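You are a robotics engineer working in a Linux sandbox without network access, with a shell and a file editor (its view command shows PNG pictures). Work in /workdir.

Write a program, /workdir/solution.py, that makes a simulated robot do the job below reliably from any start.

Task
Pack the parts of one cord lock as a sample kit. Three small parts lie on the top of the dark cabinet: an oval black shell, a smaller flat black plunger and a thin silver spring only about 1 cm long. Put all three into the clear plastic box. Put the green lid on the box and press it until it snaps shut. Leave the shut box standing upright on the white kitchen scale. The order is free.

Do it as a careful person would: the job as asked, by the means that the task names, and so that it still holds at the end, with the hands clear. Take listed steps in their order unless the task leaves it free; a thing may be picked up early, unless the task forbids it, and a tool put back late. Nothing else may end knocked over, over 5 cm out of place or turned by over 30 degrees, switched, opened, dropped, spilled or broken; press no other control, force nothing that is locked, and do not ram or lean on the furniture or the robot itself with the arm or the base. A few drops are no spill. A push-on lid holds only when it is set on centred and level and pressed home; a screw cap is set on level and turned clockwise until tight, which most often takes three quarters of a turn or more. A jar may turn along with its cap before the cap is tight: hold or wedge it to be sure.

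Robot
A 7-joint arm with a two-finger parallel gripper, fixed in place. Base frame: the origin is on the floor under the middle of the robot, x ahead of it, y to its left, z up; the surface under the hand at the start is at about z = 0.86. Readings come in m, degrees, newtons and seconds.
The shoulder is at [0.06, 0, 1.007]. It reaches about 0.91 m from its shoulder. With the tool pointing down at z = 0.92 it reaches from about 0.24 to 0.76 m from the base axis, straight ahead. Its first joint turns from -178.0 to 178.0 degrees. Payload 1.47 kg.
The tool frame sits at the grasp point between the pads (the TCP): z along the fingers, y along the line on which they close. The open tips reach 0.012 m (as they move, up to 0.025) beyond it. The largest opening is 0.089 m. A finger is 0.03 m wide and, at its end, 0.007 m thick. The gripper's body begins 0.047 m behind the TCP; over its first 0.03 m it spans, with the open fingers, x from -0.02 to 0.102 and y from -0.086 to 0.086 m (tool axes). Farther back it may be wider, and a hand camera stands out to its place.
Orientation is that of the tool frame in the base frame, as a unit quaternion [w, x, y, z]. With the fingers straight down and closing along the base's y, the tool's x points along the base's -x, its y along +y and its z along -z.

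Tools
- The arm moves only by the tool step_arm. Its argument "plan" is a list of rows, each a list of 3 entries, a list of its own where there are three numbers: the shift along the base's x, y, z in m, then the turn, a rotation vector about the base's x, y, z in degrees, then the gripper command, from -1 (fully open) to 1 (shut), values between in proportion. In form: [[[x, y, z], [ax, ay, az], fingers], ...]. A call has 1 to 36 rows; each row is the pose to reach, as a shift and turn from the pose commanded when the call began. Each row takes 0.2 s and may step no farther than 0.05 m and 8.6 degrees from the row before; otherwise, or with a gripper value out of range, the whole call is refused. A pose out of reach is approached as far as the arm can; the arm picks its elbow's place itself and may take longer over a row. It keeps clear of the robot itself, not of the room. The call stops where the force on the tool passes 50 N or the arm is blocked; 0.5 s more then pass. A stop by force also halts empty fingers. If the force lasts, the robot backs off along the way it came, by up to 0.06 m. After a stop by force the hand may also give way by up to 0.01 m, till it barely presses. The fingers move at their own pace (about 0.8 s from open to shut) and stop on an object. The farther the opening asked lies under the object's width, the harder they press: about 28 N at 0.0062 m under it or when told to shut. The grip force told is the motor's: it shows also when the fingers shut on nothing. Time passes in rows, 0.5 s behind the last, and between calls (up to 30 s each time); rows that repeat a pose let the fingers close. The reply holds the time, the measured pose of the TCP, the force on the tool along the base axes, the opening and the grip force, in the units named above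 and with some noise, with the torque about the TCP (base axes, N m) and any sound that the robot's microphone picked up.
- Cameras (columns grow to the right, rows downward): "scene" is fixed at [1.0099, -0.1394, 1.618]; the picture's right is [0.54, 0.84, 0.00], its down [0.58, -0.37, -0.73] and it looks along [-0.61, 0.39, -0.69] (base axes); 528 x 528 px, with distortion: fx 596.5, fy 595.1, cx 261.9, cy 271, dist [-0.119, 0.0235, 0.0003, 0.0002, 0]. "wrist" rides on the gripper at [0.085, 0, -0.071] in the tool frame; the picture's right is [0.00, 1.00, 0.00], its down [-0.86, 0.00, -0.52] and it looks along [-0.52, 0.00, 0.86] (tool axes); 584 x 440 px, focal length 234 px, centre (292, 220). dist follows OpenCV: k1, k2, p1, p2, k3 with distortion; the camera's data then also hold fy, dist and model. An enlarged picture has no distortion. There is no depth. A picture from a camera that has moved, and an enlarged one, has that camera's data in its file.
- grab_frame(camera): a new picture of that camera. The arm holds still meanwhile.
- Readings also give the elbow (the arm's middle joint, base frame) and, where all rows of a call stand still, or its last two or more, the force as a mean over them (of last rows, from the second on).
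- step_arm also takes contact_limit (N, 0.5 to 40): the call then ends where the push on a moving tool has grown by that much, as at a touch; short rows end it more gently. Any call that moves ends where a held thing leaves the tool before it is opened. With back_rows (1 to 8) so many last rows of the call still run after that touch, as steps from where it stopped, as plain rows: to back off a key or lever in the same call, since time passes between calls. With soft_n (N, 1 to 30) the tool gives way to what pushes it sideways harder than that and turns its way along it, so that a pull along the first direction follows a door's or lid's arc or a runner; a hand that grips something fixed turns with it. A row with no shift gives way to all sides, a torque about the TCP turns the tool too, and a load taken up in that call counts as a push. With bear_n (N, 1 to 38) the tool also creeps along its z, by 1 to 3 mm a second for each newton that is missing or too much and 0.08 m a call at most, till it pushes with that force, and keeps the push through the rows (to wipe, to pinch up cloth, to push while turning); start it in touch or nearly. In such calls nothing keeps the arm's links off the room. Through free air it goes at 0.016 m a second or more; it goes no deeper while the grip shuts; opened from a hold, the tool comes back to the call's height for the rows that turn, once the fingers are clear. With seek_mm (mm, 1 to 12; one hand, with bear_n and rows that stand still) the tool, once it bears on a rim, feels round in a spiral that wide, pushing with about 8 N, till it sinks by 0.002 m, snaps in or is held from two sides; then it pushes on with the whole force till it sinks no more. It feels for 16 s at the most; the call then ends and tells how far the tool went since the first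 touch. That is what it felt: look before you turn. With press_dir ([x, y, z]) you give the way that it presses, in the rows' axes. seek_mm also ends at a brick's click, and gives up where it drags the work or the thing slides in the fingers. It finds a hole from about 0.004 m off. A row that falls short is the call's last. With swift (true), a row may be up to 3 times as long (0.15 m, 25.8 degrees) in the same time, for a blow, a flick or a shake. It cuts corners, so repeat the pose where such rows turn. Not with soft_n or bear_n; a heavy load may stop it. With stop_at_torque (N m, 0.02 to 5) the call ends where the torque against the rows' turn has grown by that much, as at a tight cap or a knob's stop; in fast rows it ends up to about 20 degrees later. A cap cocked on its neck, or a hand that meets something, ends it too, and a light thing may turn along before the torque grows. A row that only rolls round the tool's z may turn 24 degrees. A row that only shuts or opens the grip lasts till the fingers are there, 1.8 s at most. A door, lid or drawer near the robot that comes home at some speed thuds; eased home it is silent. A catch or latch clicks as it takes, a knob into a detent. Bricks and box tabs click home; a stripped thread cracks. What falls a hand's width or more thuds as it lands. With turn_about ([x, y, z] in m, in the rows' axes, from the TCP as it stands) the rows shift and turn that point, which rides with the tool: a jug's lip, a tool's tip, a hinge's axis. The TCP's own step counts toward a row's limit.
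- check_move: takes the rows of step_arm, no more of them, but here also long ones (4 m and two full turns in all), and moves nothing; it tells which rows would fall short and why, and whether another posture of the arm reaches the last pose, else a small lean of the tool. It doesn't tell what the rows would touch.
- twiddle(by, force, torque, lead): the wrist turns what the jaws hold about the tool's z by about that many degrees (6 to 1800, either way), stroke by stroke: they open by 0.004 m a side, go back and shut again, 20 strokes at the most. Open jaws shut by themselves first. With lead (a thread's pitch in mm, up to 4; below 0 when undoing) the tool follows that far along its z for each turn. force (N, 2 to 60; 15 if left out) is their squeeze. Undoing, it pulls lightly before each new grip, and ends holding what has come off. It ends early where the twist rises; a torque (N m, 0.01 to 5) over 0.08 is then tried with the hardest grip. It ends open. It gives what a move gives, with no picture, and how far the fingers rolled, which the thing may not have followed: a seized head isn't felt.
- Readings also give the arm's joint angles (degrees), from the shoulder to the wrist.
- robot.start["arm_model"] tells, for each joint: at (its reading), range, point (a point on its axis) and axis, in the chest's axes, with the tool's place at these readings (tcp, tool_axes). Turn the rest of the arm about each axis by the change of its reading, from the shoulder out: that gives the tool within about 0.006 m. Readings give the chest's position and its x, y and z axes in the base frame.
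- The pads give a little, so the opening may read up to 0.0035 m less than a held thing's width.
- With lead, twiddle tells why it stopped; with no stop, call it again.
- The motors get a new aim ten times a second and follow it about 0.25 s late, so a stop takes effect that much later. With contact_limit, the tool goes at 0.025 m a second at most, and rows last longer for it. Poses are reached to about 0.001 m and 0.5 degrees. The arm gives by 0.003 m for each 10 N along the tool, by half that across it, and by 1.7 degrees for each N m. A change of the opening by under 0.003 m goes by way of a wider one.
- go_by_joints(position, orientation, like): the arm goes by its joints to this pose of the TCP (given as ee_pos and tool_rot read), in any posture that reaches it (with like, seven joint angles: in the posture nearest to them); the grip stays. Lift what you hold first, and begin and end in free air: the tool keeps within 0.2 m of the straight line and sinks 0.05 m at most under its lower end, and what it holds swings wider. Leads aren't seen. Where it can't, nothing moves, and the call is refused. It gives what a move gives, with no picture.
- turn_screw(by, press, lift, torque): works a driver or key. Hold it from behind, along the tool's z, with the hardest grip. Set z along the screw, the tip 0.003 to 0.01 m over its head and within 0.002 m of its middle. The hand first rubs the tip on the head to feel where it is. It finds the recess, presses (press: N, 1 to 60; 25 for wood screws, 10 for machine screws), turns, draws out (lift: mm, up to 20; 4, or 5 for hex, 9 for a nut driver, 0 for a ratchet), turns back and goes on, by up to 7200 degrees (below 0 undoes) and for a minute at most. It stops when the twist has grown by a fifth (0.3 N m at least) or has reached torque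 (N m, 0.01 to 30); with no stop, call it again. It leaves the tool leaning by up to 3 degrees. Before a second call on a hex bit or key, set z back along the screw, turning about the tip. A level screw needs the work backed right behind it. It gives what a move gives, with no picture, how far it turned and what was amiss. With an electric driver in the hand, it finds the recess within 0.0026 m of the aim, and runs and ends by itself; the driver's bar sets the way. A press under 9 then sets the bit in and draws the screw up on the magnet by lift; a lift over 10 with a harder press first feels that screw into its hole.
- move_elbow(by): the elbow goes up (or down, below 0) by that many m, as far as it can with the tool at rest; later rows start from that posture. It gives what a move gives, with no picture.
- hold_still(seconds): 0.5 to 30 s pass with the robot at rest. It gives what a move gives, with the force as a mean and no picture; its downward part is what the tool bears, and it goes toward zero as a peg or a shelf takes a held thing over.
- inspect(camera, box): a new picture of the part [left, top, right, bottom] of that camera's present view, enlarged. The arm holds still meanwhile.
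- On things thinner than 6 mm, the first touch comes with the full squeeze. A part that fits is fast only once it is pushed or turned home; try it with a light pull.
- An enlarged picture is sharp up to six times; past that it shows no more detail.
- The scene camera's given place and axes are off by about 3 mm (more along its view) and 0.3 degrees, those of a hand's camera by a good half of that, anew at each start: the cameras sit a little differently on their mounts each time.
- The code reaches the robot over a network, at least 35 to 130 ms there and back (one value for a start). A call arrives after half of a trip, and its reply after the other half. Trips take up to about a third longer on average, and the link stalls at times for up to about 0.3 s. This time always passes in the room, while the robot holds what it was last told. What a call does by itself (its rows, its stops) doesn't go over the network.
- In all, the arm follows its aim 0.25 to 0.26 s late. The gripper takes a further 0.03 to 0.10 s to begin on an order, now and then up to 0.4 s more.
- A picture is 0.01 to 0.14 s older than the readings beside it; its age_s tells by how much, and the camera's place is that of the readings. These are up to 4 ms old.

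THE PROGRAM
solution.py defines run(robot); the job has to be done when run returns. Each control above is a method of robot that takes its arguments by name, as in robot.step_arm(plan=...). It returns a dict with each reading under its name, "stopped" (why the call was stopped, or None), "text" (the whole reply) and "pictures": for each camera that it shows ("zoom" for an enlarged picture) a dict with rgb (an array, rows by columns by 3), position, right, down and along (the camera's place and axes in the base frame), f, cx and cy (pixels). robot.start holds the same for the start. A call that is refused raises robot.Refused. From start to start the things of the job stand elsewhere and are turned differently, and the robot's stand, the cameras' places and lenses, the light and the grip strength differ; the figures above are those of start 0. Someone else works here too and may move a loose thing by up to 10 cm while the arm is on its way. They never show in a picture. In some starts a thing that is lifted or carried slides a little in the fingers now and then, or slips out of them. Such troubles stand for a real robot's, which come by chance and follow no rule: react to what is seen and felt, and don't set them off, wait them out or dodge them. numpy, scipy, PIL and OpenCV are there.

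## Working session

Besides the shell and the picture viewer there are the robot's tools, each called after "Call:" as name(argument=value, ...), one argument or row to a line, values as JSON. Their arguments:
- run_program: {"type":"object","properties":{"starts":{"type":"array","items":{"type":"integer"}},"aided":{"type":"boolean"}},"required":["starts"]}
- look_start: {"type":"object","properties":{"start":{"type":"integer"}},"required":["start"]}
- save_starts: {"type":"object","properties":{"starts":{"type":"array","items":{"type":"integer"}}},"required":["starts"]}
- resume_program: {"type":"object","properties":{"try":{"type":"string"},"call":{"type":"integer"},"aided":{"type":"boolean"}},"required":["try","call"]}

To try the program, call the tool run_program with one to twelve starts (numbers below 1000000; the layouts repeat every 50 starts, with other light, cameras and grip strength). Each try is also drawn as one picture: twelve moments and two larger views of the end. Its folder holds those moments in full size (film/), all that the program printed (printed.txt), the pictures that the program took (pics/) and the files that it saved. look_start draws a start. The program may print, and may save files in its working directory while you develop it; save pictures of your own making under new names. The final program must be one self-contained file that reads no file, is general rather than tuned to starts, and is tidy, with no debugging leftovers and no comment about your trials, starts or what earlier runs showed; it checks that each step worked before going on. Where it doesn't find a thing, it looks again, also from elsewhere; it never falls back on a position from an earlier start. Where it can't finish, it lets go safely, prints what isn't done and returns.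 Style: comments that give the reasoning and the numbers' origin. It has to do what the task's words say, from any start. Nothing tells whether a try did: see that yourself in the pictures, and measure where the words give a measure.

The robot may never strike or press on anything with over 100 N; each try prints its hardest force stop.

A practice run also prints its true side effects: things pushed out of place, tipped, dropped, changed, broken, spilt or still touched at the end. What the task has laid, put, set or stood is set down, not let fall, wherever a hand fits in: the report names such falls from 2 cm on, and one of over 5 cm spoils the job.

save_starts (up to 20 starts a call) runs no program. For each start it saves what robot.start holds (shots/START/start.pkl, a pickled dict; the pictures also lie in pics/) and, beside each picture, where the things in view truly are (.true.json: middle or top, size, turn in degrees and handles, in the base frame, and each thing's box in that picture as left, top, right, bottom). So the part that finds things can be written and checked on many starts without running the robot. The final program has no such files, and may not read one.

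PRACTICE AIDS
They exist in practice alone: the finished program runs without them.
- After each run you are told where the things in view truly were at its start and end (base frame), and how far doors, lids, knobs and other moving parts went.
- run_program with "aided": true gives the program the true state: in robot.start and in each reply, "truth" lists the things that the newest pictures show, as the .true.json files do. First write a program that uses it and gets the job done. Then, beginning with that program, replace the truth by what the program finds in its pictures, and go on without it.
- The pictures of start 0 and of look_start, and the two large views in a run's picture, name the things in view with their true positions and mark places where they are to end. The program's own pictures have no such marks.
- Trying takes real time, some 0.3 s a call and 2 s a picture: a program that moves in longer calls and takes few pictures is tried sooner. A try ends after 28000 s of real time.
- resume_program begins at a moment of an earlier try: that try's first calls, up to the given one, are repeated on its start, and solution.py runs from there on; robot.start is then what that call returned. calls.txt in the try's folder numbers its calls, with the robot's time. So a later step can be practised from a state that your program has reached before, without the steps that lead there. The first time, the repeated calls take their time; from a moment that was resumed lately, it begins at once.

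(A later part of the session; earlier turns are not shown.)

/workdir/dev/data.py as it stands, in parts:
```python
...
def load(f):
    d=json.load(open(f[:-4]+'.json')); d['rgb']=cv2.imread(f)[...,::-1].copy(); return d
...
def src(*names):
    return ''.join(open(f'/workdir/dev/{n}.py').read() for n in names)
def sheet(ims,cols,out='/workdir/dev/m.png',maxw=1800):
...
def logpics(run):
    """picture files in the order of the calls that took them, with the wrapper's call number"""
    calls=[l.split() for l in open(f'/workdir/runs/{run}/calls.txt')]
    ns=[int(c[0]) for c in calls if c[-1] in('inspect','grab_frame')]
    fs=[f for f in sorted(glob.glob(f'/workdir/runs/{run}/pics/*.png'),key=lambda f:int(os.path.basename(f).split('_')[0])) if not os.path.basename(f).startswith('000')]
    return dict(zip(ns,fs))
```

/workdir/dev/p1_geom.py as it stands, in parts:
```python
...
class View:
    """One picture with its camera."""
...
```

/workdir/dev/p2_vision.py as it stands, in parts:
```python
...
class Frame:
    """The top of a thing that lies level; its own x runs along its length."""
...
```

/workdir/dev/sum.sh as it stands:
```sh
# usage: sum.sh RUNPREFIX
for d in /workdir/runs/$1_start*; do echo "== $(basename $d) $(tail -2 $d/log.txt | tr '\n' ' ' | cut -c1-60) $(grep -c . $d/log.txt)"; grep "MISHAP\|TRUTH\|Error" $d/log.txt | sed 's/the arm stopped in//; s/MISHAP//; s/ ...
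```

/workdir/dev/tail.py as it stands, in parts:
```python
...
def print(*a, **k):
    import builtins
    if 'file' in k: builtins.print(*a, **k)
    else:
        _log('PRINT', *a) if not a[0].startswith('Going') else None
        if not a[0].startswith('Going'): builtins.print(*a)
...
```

Call:
run_program(
  starts=[0,1,3,5,6,8,9,12],
  aided=true,
)

```text
start 0: the program ran to its end; ended at 231 s after 104 calls; force stops 0; side effects: none; picture: runs/028_start0/film.png
truly, at the start (base frame, m): cord lock shell middle [0.32, 0.202, 0.863], turned 152.0 degrees; spare lidded box middle [0.639, 0.226, 0.89], turned 142.0 degrees; cord lock plunger middle [0.424, 0.358, 0.862], turned 102.0 degrees; kitchen scale pan top [0.478, 0.523, 0.878], turned -45.0 degrees; lid middle [0.479, 0.086, 0.878], turned 45.0 degrees
truly, at the end (base frame, m): spare lidded box middle [0.463, 0.509, 0.908], turned -45.0 degrees; lid middle [0.463, 0.509, 0.939], turned 135.0 degrees; kitchen scale tare button middle [0.443, 0.411, 0.879], slid to -0.0 (shut 0.0, open 0.002); kitchen scale middle [0.465, 0.51, 0.869], turned -45.0 degrees
truly, parts that move: kitchen scale tare button slides from 0 (shut) to 2 (open) mm: -0 at the start, -0 to -0 on the way, -0 at the end; middle cabinet drawer slides from 0 (shut) to 320 (open) mm: 0 at the start, 0 to 0 on the way, 0 at the end; left cabinet drawer slides from 0 (shut) to 320 (open) mm: 0 at the start, 0 to 0 on the way, 0 at the end; right cabinet drawer slides from 0 (shut) to 320 (open) mm: 0 at the start, 0 to 0 on the way, 0 at the end
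Done: the three parts are in the shut box, which stands on the scale.

start 1: the program ran to its end; ended at 210 s after 99 calls; force stops 0; side effects: none; picture: runs/028_start1/film.png
truly, at the start (base frame, m): cord lock shell middle [0.538, 0.202, 0.863], turned 9.0 degrees; spare lidded box middle [0.664, 0.385, 0.89], turned 32.0 degrees; cord lock plunger middle [0.524, 0.283, 0.862], turned -142.0 degrees; kitchen scale pan top [0.387, 0.508, 0.878], turned 0.0 degrees; kitchen scale tare button middle [0.442, 0.404, 0.879], slid to -0.0 (shut 0.0, open 0.002); kitchen scale middle [0.387, 0.49, 0.869], turned 0.0 degrees
truly, at the end (base frame, m): lid middle [0.389, 0.49, 0.939], turned -179.0 degrees; kitchen scale middle [0.387, 0.49, 0.869], turned 0.0 degrees; kitchen scale tare button middle [0.442, 0.404, 0.879], slid to -0.0 (shut 0.0, open 0.002)
truly, parts that move: kitchen scale tare button slides from 0 (shut) to 2 (open) mm: -0 at the start, -0 to -0 on the way, -0 at the end; left cabinet drawer slides from 0 (shut) to 320 (open) mm: 0 at the start, 0 to 0 on the way, 0 at the end; middle cabinet drawer slides from 0 (shut) to 320 (open) mm: 0 at the start, 0 to 0 on the way, 0 at the end; right cabinet drawer slides from 0 (shut) to 320 (open) mm: 0 at the start, 0 to 0 on the way, 0 at the end
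Done: the three parts are in the shut box, which stands on the scale.

start 3: the program ran to its end; ended at 221 s after 101 calls; force stops 0; side effects: none; picture: runs/028_start3/film.png
truly, at the start (base frame, m): cord lock shell middle [0.428, 0.394, 0.863], turned 27.0 degrees; spare lidded box middle [0.633, 0.252, 0.89], turned 107.0 degrees; cord lock plunger middle [0.54, 0.348, 0.862], turned -131.0 degrees; kitchen scale pan top [0.439, 0.562, 0.878], turned -45.0 degrees; lid middle [0.441, 0.125, 0.878], turned 45.0 degrees; mug middle [0.786, -0.053, 0.907], turned 45.0 degrees; middle cabinet drawer middle [0.497, 0.186, 0.735], slid to 0.0 (shut 0.0, open 0.32)
truly, at the end (base frame, m): lid middle [0.427, 0.542, 0.939], turned 135.0 degrees; kitchen scale tare button middle [0.405, 0.45, 0.879], slid to -0.0 (shut 0.0, open 0.002); kitchen scale middle [0.427, 0.549, 0.869], turned -45.0 degrees
truly, parts that move: middle cabinet drawer slides from 0 (shut) to 320 (open) mm: 0 at the start, 0 to 0 on the way, 0 at the end; kitchen scale tare button slides from 0 (shut) to 2 (open) mm: -0 at the start, -0 to -0 on the way, -0 at the end; left cabinet drawer slides from 0 (shut) to 320 (open) mm: 0 at the start, 0 to 0 on the way, 0 at the end
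Done: the three parts are in the shut box, which stands on the scale.

start 5: the program ran to its end; ended at 338 s after 167 calls; force stops 0; side effects: none; picture: runs/028_start5/film.png
truly, at the start (base frame, m): cord lock shell middle [0.108, 0.481, 0.863], turned -97.0 degrees; spare lidded box middle [0.626, 0.412, 0.89], turned -61.0 degrees; cord lock plunger middle [0.261, 0.527, 0.862], turned -73.0 degrees; kitchen scale pan top [0.322, 0.679, 0.878], turned -45.0 degrees; lid middle [0.323, 0.242, 0.878], turned 45.0 degrees
truly, at the end (base frame, m): cord lock shell middle [0.288, 0.679, 0.885], turned -134.0 degrees; spare lidded box middle [0.305, 0.658, 0.908], turned -45.0 degrees; cord lock plunger middle [0.261, 0.527, 0.862], turned -73.0 degrees; small spring middle [0.307, 0.661, 0.883], turned 44.0 degrees; kitchen scale tare button middle [0.287, 0.567, 0.879], slid to -0.0 (shut 0.0, open 0.002); kitchen scale middle [0.309, 0.667, 0.869], turned -45.0 degrees; left cabinet drawer middle [0.148, 0.535, 0.735], slid to 0.0 (shut 0.0, open 0.32); lid middle [0.323, 0.242, 0.878], turned 45.0 degrees; middle cabinet drawer middle [0.355, 0.327, 0.735], slid to 0.0 (shut 0.0, open 0.32)
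truly, parts that move: kitchen scale tare button slides from 0 (shut) to 2 (open) mm: -0 at the start, -0 to -0 on the way, -0 at the end; left cabinet drawer slides from 0 (shut) to 320 (open) mm: 0 at the start, 0 to 0 on the way, 0 at the end; middle cabinet drawer slides from 0 (shut) to 320 (open) mm: 0 at the start, 0 to 0 on the way, 0 at the end; right cabinet drawer slides from 0 (shut) to 320 (open) mm: 0 at the start, 0 to 0 on the way, 0 at the end
Not done: the plunger is not in the box; the lid is not shut.

start 6: the program ran to its end; ended at 283 s after 136 calls; force stops 0; side effects: none; picture: runs/028_start6/film.png
truly, at the start (base frame, m): cord lock shell middle [0.367, 0.399, 0.863], turned -102.0 degrees; spare lidded box middle [0.541, 0.496, 0.89], turned 115.0 degrees; cord lock plunger middle [0.255, 0.394, 0.862], turned -83.0 degrees; kitchen scale pan top [0.277, 0.558, 0.878], turned 0.0 degrees; kitchen scale middle [0.277, 0.54, 0.869], turned 0.0 degrees; kitchen scale tare button middle [0.332, 0.454, 0.879], slid to -0.0 (shut 0.0, open 0.002)
truly, at the end (base frame, m): cord lock shell middle [0.227, 0.491, 0.885], turned 169.0 degrees; spare lidded box middle [0.25, 0.517, 0.908], turned 90.0 degrees; cord lock plunger middle [0.238, 0.54, 0.884], turned 180.0 degrees; kitchen scale pan top [0.277, 0.558, 0.878], turned 0.0 degrees; lid middle [0.25, 0.517, 0.939], turned 90.0 degrees; kitchen scale tare button middle [0.332, 0.454, 0.879], slid to -0.0 (shut 0.0, open 0.002); kitchen scale middle [0.277, 0.54, 0.869], turned 0.0 degrees
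truly, parts that move: kitchen scale tare button slides from 0 (shut) to 2 (open) mm: -0 at the start, -0 to -0 on the way, -0 at the end; left cabinet drawer slides from 0 (shut) to 320 (open) mm: 0 at the start, 0 to 0 on the way, 0 at the end; middle cabinet drawer slides from 0 (shut) to 320 (open) mm: 0 at the start, 0 to 0 on the way, 0 at the end
Done: the three parts are in the shut box, which stands on the scale.

start 8: the program ran to its end; ended at 220 s after 101 calls; force stops 0; side effects: none; picture: runs/028_start8/film.png
truly, at the start (base frame, m): cord lock shell middle [0.437, 0.432, 0.863], turned 57.0 degrees; spare lidded box middle [0.659, 0.484, 0.89], turned 14.0 degrees; cord lock plunger middle [0.445, 0.193, 0.862], turned -106.0 degrees; kitchen scale pan top [0.32, 0.597, 0.878], turned 0.0 degrees; lid middle [0.63, 0.289, 0.878], turned 90.0 degrees
truly, at the end (base frame, m): spare lidded box middle [0.32, 0.58, 0.908], turned 1.0 degrees; lid middle [0.319, 0.58, 0.939], turned 1.0 degrees; kitchen scale tare button middle [0.375, 0.493, 0.879], slid to -0.0 (shut 0.0, open 0.002); kitchen scale middle [0.32, 0.579, 0.869], turned 0.0 degrees
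truly, parts that move: kitchen scale tare button slides from 0 (shut) to 2 (open) mm: -0 at the start, -0 to -0 on the way, -0 at the end; middle cabinet drawer slides from 0 (shut) to 320 (open) mm: 0 at the start, 0 to 0 on the way, 0 at the end; left cabinet drawer slides from 0 (shut) to 320 (open) mm: 0 at the start, 0 to 0 on the way, 0 at the end
Done: the three parts are in the shut box, which stands on the scale.

start 9: the program ran to its end; ended at 211 s after 125 calls; force stops 0; side effects: none; picture: runs/028_start9/film.png
truly, at the start (base frame, m): cord lock shell middle [0.465, 0.236, 0.863], turned 61.0 degrees; spare lidded box middle [0.502, 0.464, 0.89], turned -178.0 degrees; kitchen scale pan top [0.269, 0.508, 0.878], turned 0.0 degrees; kitchen scale tare button middle [0.324, 0.404, 0.879], slid to -0.0 (shut 0.0, open 0.002); kitchen scale middle [0.269, 0.49, 0.869], turned 0.0 degrees; lid middle [0.579, 0.2, 0.878], turned 90.0 degrees
truly, at the end (base frame, m): cord lock shell middle [0.465, 0.236, 0.863], turned 61.0 degrees; spare lidded box middle [0.271, 0.485, 0.908], turned 180.0 degrees; kitchen scale pan top [0.269, 0.508, 0.878], turned 0.0 degrees; lid middle [0.579, 0.2, 0.878], turned 90.0 degrees; kitchen scale tare button middle [0.324, 0.404, 0.879], slid to -0.0 (shut 0.0, open 0.002); left cabinet drawer middle [0.376, 0.282, 0.735], slid to 0.0 (shut 0.0, open 0.32); kitchen scale middle [0.269, 0.49, 0.869], turned 0.0 degrees; middle cabinet drawer middle [0.67, 0.282, 0.735], slid to 0.0 (shut 0.0, open 0.32)
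truly, parts that move: kitchen scale tare button slides from 0 (shut) to 2 (open) mm: -0 at the start, -0 to -0 on the way, -0 at the end; left cabinet drawer slides from 0 (shut) to 320 (open) mm: 0 at the start, 0 to 0 on the way, 0 at the end; middle cabinet drawer slides from 0 (shut) to 320 (open) mm: 0 at the start, 0 to 0 on the way, 0 at the end
Not done: the shell is not in the box; the plunger is not in the box; the lid is not shut.

start 12: the program ran to its end; ended at 244 s after 117 calls; force stops 0; side effects: none; picture: runs/028_start12/film.png
truly, at the start (base frame, m): cord lock shell middle [0.492, 0.132, 0.863], turned -116.0 degrees; spare lidded box middle [0.736, 0.076, 0.89], turned 99.0 degrees; cord lock plunger middle [0.443, 0.318, 0.862], turned 69.0 degrees; kitchen scale pan top [0.658, 0.429, 0.878], turned -90.0 degrees; lid middle [0.35, 0.119, 0.878], turned 0.0 degrees; mug middle [0.468, -0.251, 0.907], turned 0.0 degrees; flask cup middle [0.68, -0.33, 1.092], turned 0.0 degrees
truly, at the end (base frame, m): cord lock shell middle [0.626, 0.446, 0.885], turned -165.0 degrees; spare lidded box middle [0.629, 0.42, 0.908], turned 102.0 degrees; cord lock plunger middle [0.637, 0.398, 0.884], turned 13.0 degrees; kitchen scale pan top [0.658, 0.429, 0.878], turned -90.0 degrees; flask cup middle [0.68, -0.33, 1.092], turned 0.0 degrees; vacuum flask middle [0.68, -0.33, 0.986], turned 0.0 degrees; mug middle [0.468, -0.251, 0.907], turned 0.0 degrees
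truly, parts that move: kitchen scale tare button slides from 0 (shut) to 2 (open) mm: -0 at the start, -0 to -0 on the way, -0 at the end; left cabinet drawer slides from 0 (shut) to 320 (open) mm: 0 at the start, 0 to 0 on the way, 0 at the end; middle cabinet drawer slides from 0 (shut) to 320 (open) mm: 0 at the start, 0 to 0 on the way, 0 at the end; right cabinet drawer slides from 0 (shut) to 320 (open) mm: 0 at the start, 0 to 0 on the way, 0 at the end
Not done: the lid is not shut.
```

```bash
cd /workdir/dev; bash sum.sh 028 9; grep -h "clutter\|cabinet" ../runs/028_start*/log.txt | cut -c1-200
```

```text
== 028_start0 [104 231.3] PRINT Done: the three parts are in the shut box, 94
== 028_start1 [ 99 210.1] PRINT Done: the three parts are in the shut box, 93
== 028_start12 [117 243.6] PRINT Not done: the lid is not shut. [117 243.6] 115
[ 12 28.6] TRUTH moved spare lidded box [0.736, 0.076, 0.89] -> [0.689, 0.004, 0.89] 98.0 0
[ 13 30.8] the fingers met something above the box
[103 226.7] there is no place to look from
[105 229.5] there is no place to look from
[107 231.8] there is no place to look from
[109 234.2] there is no place to look from
[111 236.5] there is no place to look from
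[113 238.9] there is no place to look from
[115 241.2] there is no place to look from
== 028_start3 [101 220.9] PRINT Done: the three parts are in the shut box, 94
== 028_start5 [167 338.3] PRINT Not done: the plunger is not in the box; t 166
[ 85 192.7] the fingers did not come down beside the plunger
[ 95 210.3] the fingers did not come down beside the plunger
[105 227.8] the fingers did not come down beside the plunger
[115 245.5] the fingers did not come down beside the plunger
[125 263.1] the fingers did not come down beside the plunger
[135 280.8] the fingers did not come down beside the plunger
[145 298.4] the fingers did not come down beside the plunger
[155 316.2] the fingers did not come down beside the plunger
[165 333.8] the fingers did not come down beside the plunger
== 028_start6 [136 283.1] PRINT Done: the three parts are in the shut box, 144
[113 242.8] the fingers hold nothing
[115 245.9] TRUTH moved lid [0.278, 0.559, 0.946] -> [0.278, 0.549, 0.939] 1.0 0
[126 265.9] TRUTH moved cord lock shell [0.252, 0.574, 0.885] -> [0.252, 0.574, 0.899] 80.0 0
[126 265.9] TRUTH moved spare lidded box [0.279, 0.552, 0.908] -> [0.278, 0.552, 0.922] 0.0 0
[126 265.9] TRUTH moved cord lock plunger [0.302, 0.564, 0.884] -> [0.301, 0.564, 0.897] 91.0 0
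[127 269.7] TRUTH moved cord lock shell [0.252, 0.574, 0.899] -> [0.227, 0.491, 0.906] 169.0 0
[127 269.7] TRUTH moved spare lidded box [0.278, 0.552, 0.922] -> [0.25, 0.517, 0.929] 90.0 0
[127 269.7] TRUTH moved cord lock plunger [0.301, 0.564, 0.897] -> [0.238, 0.54, 0.904] 180.0 0
[128 274.3] TRUTH moved cord lock shell [0.227, 0.491, 0.906] -> [0.227, 0.491, 0.886] 169.0 0
== 028_start8 [101 220.3] PRINT Done: the three parts are in the shut box, 90
== 028_start9 [125 210.5] PRINT Not done: the shell is not in the box; the 134
[ 51 102.6] the inside of the box is out of reach
[ 59 114.7] the inside of the box is out of reach
[ 67 126.4] the inside of the box is out of reach
[ 75 138.2] the inside of the box is out of reach
[ 83 149.8] the inside of the box is out of reach
[ 91 161.4] the inside of the box is out of reach
[ 99 173.1] the inside of the box is out of reach
[107 184.7] the inside of the box is out of reach
[115 196.2] the inside of the box is out of reach
[  3   6.6] cabinet (0.5659,0.2587,0.8600) h314.5 919.8x520.0
[  7  14.8] clutter 434 [(30, 15), (35, 10), (35, 15), (35, 20), (35, 25), (40, -10), (40, -5), (40, 10), (40, 15), (40, 20), (40, 25), (45, -10), (45, -5), (45, 15), (45, 20), (45, 25)]
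[  3   6.4] cabinet (0.5450,0.3850,0.8600) h0.0 690.0x520.0
[  7  12.0] clutter 0 []
[  3   7.8] cabinet (0.5350,0.0375,0.8600) h270.0 895.0x520.0
[  7  17.2] clutter 464 [(25, -10), (25, -5), (30, -10), (30, -5), (35, -10), (35, -5), (35, 10), (35, 15), (35, 20), (40, 10), (40, 15), (40, 20), (45, 15), (45, 20)]
[  3   6.6] cabinet (0.5619,0.2540,0.8600) h315.5 912.8x520.0
[  7  14.8] clutter 481 [(35, -10), (35, -5), (35, 10), (35, 15), (35, 20), (40, -10), (40, -5), (40, 10), (40, 15), (40, 20), (40, 25), (45, -10), (45, -5), (45, 15), (45, 20), (45, 25)]
[  3   6.3] cabinet (0.4262,0.4012,0.8600) h315.0 919.2x540.0
[  7  15.1] clutter 295 [(35, 10), (35, 15), (35, 20), (40, 10), (40, 15), (40, 20), (40, 25), (45, 20), (45, 25)]
[  3   6.2] cabinet (0.6325,0.4350,0.8600) h0.0 865.0x520.0
[  7  12.8] clutter 642 [(30, -10), (30, -5), (30, 0), (30, 5), (30, 10), (35, -10), (35, -5), (35, 0), (35, 5), (35, 10), (40, -15), (40, -10), (40, -5), (40, 0), (40, 5)]
[  3   6.4] cabinet (0.6536,0.4307,0.8600) h0.5 918.5x520.0
[  7  13.0] clutter 393 [(30, -5), (30, 5), (30, 10), (35, -10), (35, -5), (35, 5), (35, 10), (40, -10), (40, -5), (40, 0), (45, -10), (45, -5), (45, 0)]
[  3   6.4] cabinet (0.5750,0.3850,0.8600) h0.0 1090.0x520.0
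[  7  13.9] clutter 816 [(-55, 10), (-55, 15), (-55, 20), (-55, 25), (-50, 5), (-50, 10), (-50, 15), (-50, 20), (-50, 25), (-45, 5), (-45, 10), (-45, 15), (-45, 20), (-45, 25), (35, -10), (40, -10), (
```

```bash
cd /workdir; grep -v "match " runs/028_start5/log.txt | sed -n '/\[ 7[5-9]/,/\[ 85/p' | tail -7 | cut -c1-200; grep -v "xx" runs/028_start6/log.txt | sed -n '/FETCH_LID/,/MOVE_SHUT/p' | grep -v "match [bl]" | cut -c1-170; python - <<'E'
import sys,re; sys.path.insert(0,'dev')
from data import *
ims=[]
for s in (1,9):
    L=logpics(f'028_start{s}'); ims+=[cv2.imread(L[n])[...,::-1] for n in sorted(L)[:3]]
L=logpics('028_start5'); ims.append(cv2.imread(L[max(n for n in L if n<85)])[...,::-1])
L=logpics('028_start6'); ims.append(cv2.imread(L[max(n for n in L if n<121)])[...,::-1]);ims.append(cv2.imread(L[sorted(L)[1]])[...,::-1])
sheet(ims,3,maxw=1500)
E
```

```text
[ 77 173.6]   parts
[ 79 179.3]   parts [spring (0.6820,0.0442,0.8630) h157.5 13.3x2.2 err along -582.4 across 426.5 yaw 2] [shell (0.6636,0.0477,0.8630) h-179.6 23.5x3.6 err along -371.6 across 633.6 yaw 4] [spring (0.6
[ 81 183.9]   parts [plunger (0.2605,0.5276,0.8630) h106.8 17.3x13.3 err along 0.7 across 0.3 yaw -0.2 t]
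[ 83 187.2]   parts [plunger (0.2610,0.5279,0.8630) h105.5 17.7x12.8 err along 0.8 across -0.2 yaw -1.5 ]
[ 83 187.2] PACK plunger
[ 83 187.2]   part_grip (0.2610,0.5279,0.8850) h105.5 p0.0 r0.0 open 0.029 skew 0
[ 85 192.7]   feel 17.9 xy err 0.9 at (0.2619,0.5278,0.9029) h105.4 p0.1 r-0.1 w 0.0292
[ 79 170.2] FETCH_LID 
[ 81 173.5]   refine box 0.99 (0.2799,0.5424,0.9385) h0.2 162.0x90.0  err along 1.9 across 1.4 yaw 0.2 tilt 0 z [0.878, 0.939]
[ 82 177.7]   travel off (0.5259,0.2252,1.0969) h25.8 p12.0 r0.0 (0.5243,0.2279,1.0968) h25.9 p12.0 r0.1
[ 83 177.7]   refine lid 1.00 (0.5880,0.2527,0.8826) h90.0 170.0x98.0  err along 2.7 across -1.0 yaw -0.0 tilt 0 z [0.87, 0.887]
[ 83 177.7]   refine lid 1.00 (0.5880,0.2527,0.8826) h89.9 170.0x98.0  err along 2.7 across -1.0 yaw -0.1 tilt 0 z [0.87, 0.887]
[ 85 185.9]   feel 0.0 xy err 1.3 at (0.6288,0.2523,0.9080) h89.9 p0.1 r-0.2 w 0.0298
[ 87 188.6]   grip 0.0000 -> 0.012
[ 87 188.6] PUT_LID 
[ 90 196.0]   refine lid 0.87 (0.2789,0.5469,0.9692) h0.1 170.0x98.0  err along 0.9 across 1.9 yaw 0.1 tilt 0 z [0.956, 0.973]
[ 92 201.9]   feel 8.8 xy err 0.5 at (0.2805,0.4953,0.9773) h0.3 p0.1 r-0.1 w 0.012
[ 93 203.3]   grip 0.0220 -> 0.0218
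[ 94 204.6]   lid-box u 0.0 v -4.0 z 36 tilt 9 yaw 0.0
[ 94 204.6] PUSH_LID 
[ 98 213.9]   lid-box u 0.0 v 0.0 z 31 tilt 0 yaw 0.0
[ 98 213.9] PRESS_LID 
[100 220.9]   feel -1.8 xy err 1.3 at (0.2803,0.5436,0.9677) h8.0 p0.3 r-0.4 w 0.0001
[101 222.5]   HEARD snap
[102 225.7]   travel off (0.2542,0.4790,1.1574) h67.9 p12.0 r0.0 (0.2547,0.4756,1.1566) h67.8 p12.1 r0.1
[103 225.7]   refine lid 0.50 (0.2856,0.5584,0.8985) h0.2 170.0x98.0  err along 7.6 across 12.4 yaw 0.2 tilt 0 z [0.93, 0.947]
[103 225.7]   refine lid 1.00 (0.2775,0.5498,0.9420) h0.2 170.0x98.0  err along -0.5 across 3.8 yaw 0.2 tilt 0 z [0.93, 0.947]
[105 227.5]   match scale 0.71 (0.2594,0.5178,0.8780) h3.0 220.0x170.0
[105 227.5]   refine scale 0.70 (0.2638,0.5131,0.8785) h0.1 220.0x170.0  err along -13.2 across -26.8 yaw 0.1 tilt 0 z [0.86, 0.878]
[107 229.2]   match scale 0.64 (0.2488,0.5156,0.8780) h0.0 220.0x170.0
[107 229.2]   refine scale 0.73 (0.2538,0.5148,0.8844) h-0.4 220.0x170.0  err along -23.1 across -25.3 yaw -0.4 tilt 0 z [0.86, 0.878]
[109 231.0]   refine lid 0.00 (0.2700,0.5497,0.8840) h0.0 170.0x98.0  err along -8.0 across 3.7 yaw 0.0 tilt 0 z [0.93, 0.947]
[109 231.0]   refine lid 1.00 (0.2776,0.5497,0.9419) h0.2 170.0x98.0  err along -0.4 across 3.7 yaw 0.2 tilt 0 z [0.93, 0.947]
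[109 231.0] MOVE_SHUT_BOX 
```

View /workdir/dev/m.png

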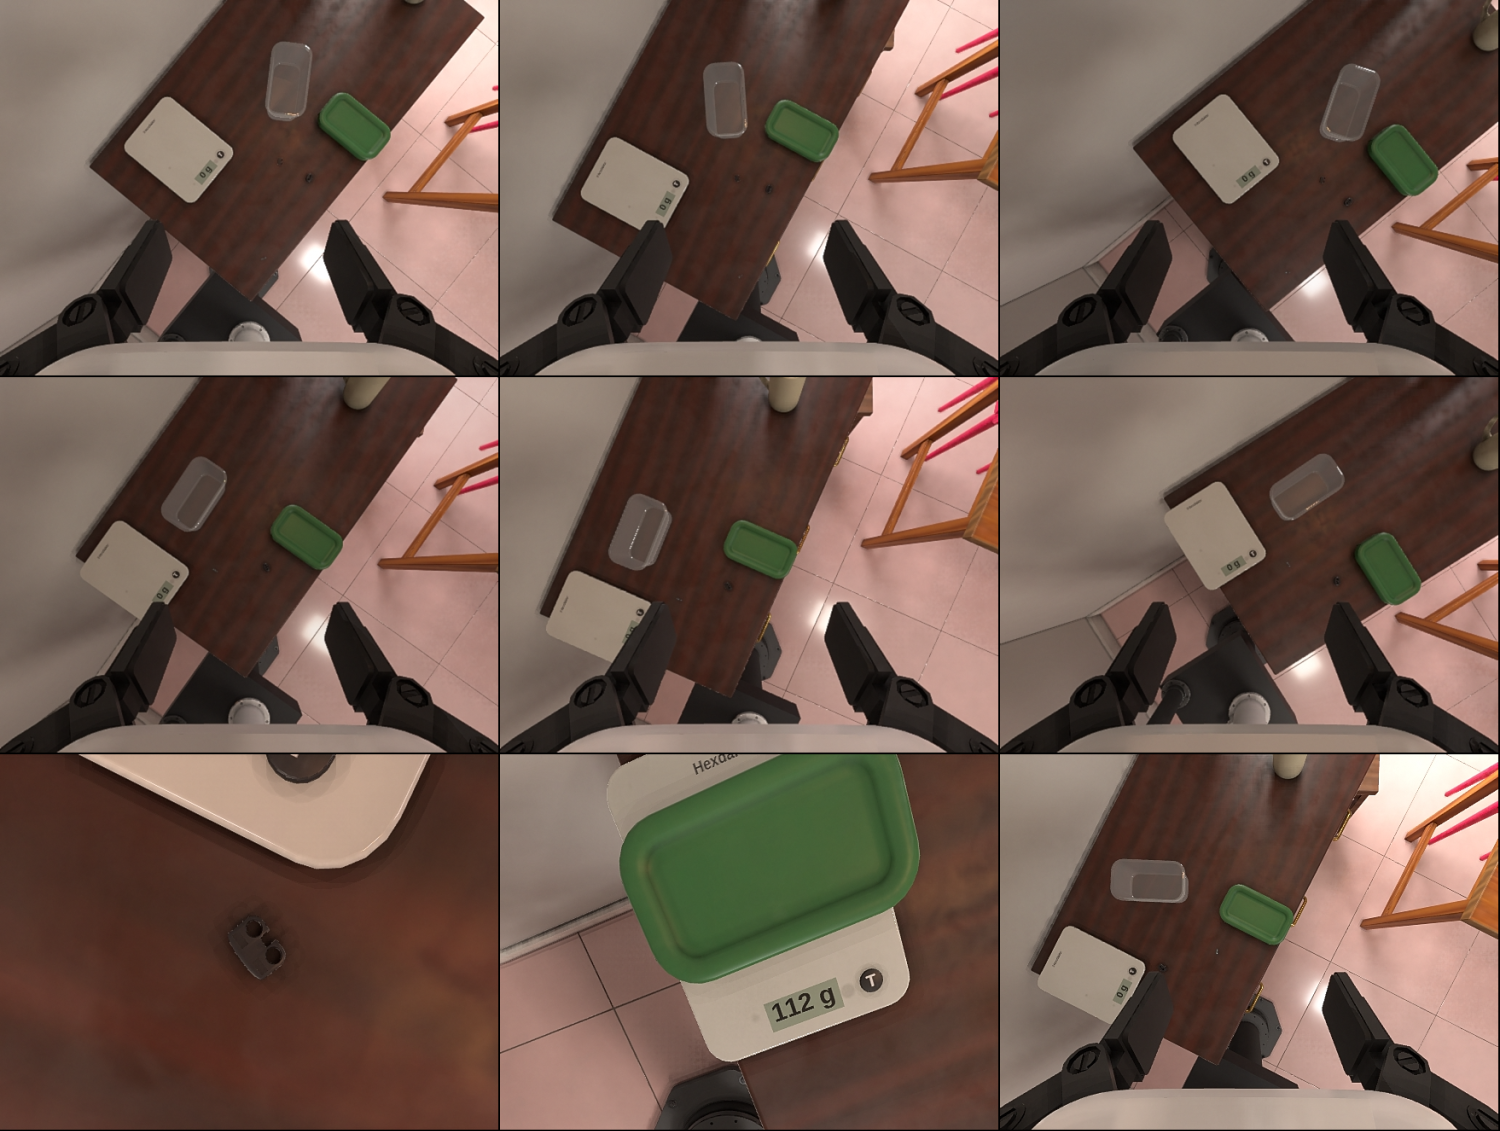

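```bash
cd /workdir; cat > dev/t_in.py <<'E'
import sys,re,glob; sys.path.insert(0,'/workdir/dev')
from data import *
exec(src('p0_head','p1_geom','p2_vision','p3_parts'))
def cases(prefix):
    for d in sorted(glob.glob(f'/workdir/runs/{prefix}_start*')):
        run=os.path.basename(d); L=logpics(run); box=None; packs=[]; last=None
        for l in open(d+'/log.txt'):
            m=re.search(r'refine box ([\d.]+) \(([-\d.]+),([-\d.]+),([\d.]+)\) h([-\d.]+)',l)
            if m and float(m.group(1))>0.8: box=Frame([float(m.group(2)),float(m.group(3)),0.938],float(m.group(5)),0.162,0.09)
            if 'PACK' in l: packs.append(l.split()[-1])
            if 'MISHAP' in l and packs and last=='P': packs.pop()
            if 'PACK' in l: last='P'
            if 'contents' in l:
                last=None
                yield run,int(l[1:4]),View(load(L[int(l[1:4])])),box,set(packs),l.split('contents')[1].strip()
if __name__=='__main__':
    ims=[];seen=set()
    for run,n,v,box,packs,got in cases('028'):
        k=(run,len(packs))
        if k in seen: continue
        seen.add(k)
        if len(packs) in(0,3) or (len(packs)==1 and run[-1] in '9'): ims.append(v.rgb)
        print(run[4:],n,sorted(packs),got,end=' | ')
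    sheet(ims[:16],4)
E
python dev/t_in.py
```

```text
start0 24 [] set() | start0 40 ['spring'] set() | start0 54 ['shell', 'spring'] {'shell'} | start0 78 ['plunger', 'shell', 'spring'] {'plunger', 'shell'} | start1 23 [] set() | start1 39 ['spring'] set() | start1 59 ['shell', 'spring'] {'shell'} | start1 73 ['plunger', 'shell', 'spring'] {'plunger', 'shell'} | start12 31 [] set() | start12 58 ['spring'] set() | start12 72 ['shell', 'spring'] {'shell'} | start12 86 ['plunger', 'shell', 'spring'] {'plunger', 'shell'} | start3 23 [] set() | start3 39 ['spring'] set() | start3 61 ['shell', 'spring'] {'shell'} | start3 75 ['plunger', 'shell', 'spring'] {'plunger', 'shell'} | start5 23 [] set() | start5 51 ['spring'] set() | start5 65 ['shell', 'spring'] {'shell'} | start6 23 [] set() | start6 41 ['spring'] set() | start6 63 ['shell', 'spring'] {'shell'} | start6 79 ['plunger', 'shell', 'spring'] {'plunger', 'shell'} | start8 23 [] set() | start8 41 ['spring'] set() | start8 61 ['shell', 'spring'] {'shell'} | start8 75 ['plunger', 'shell', 'spring'] {'plunger', 'shell'} | start9 23 [] set() | start9 41 ['spring'] set() | 
```

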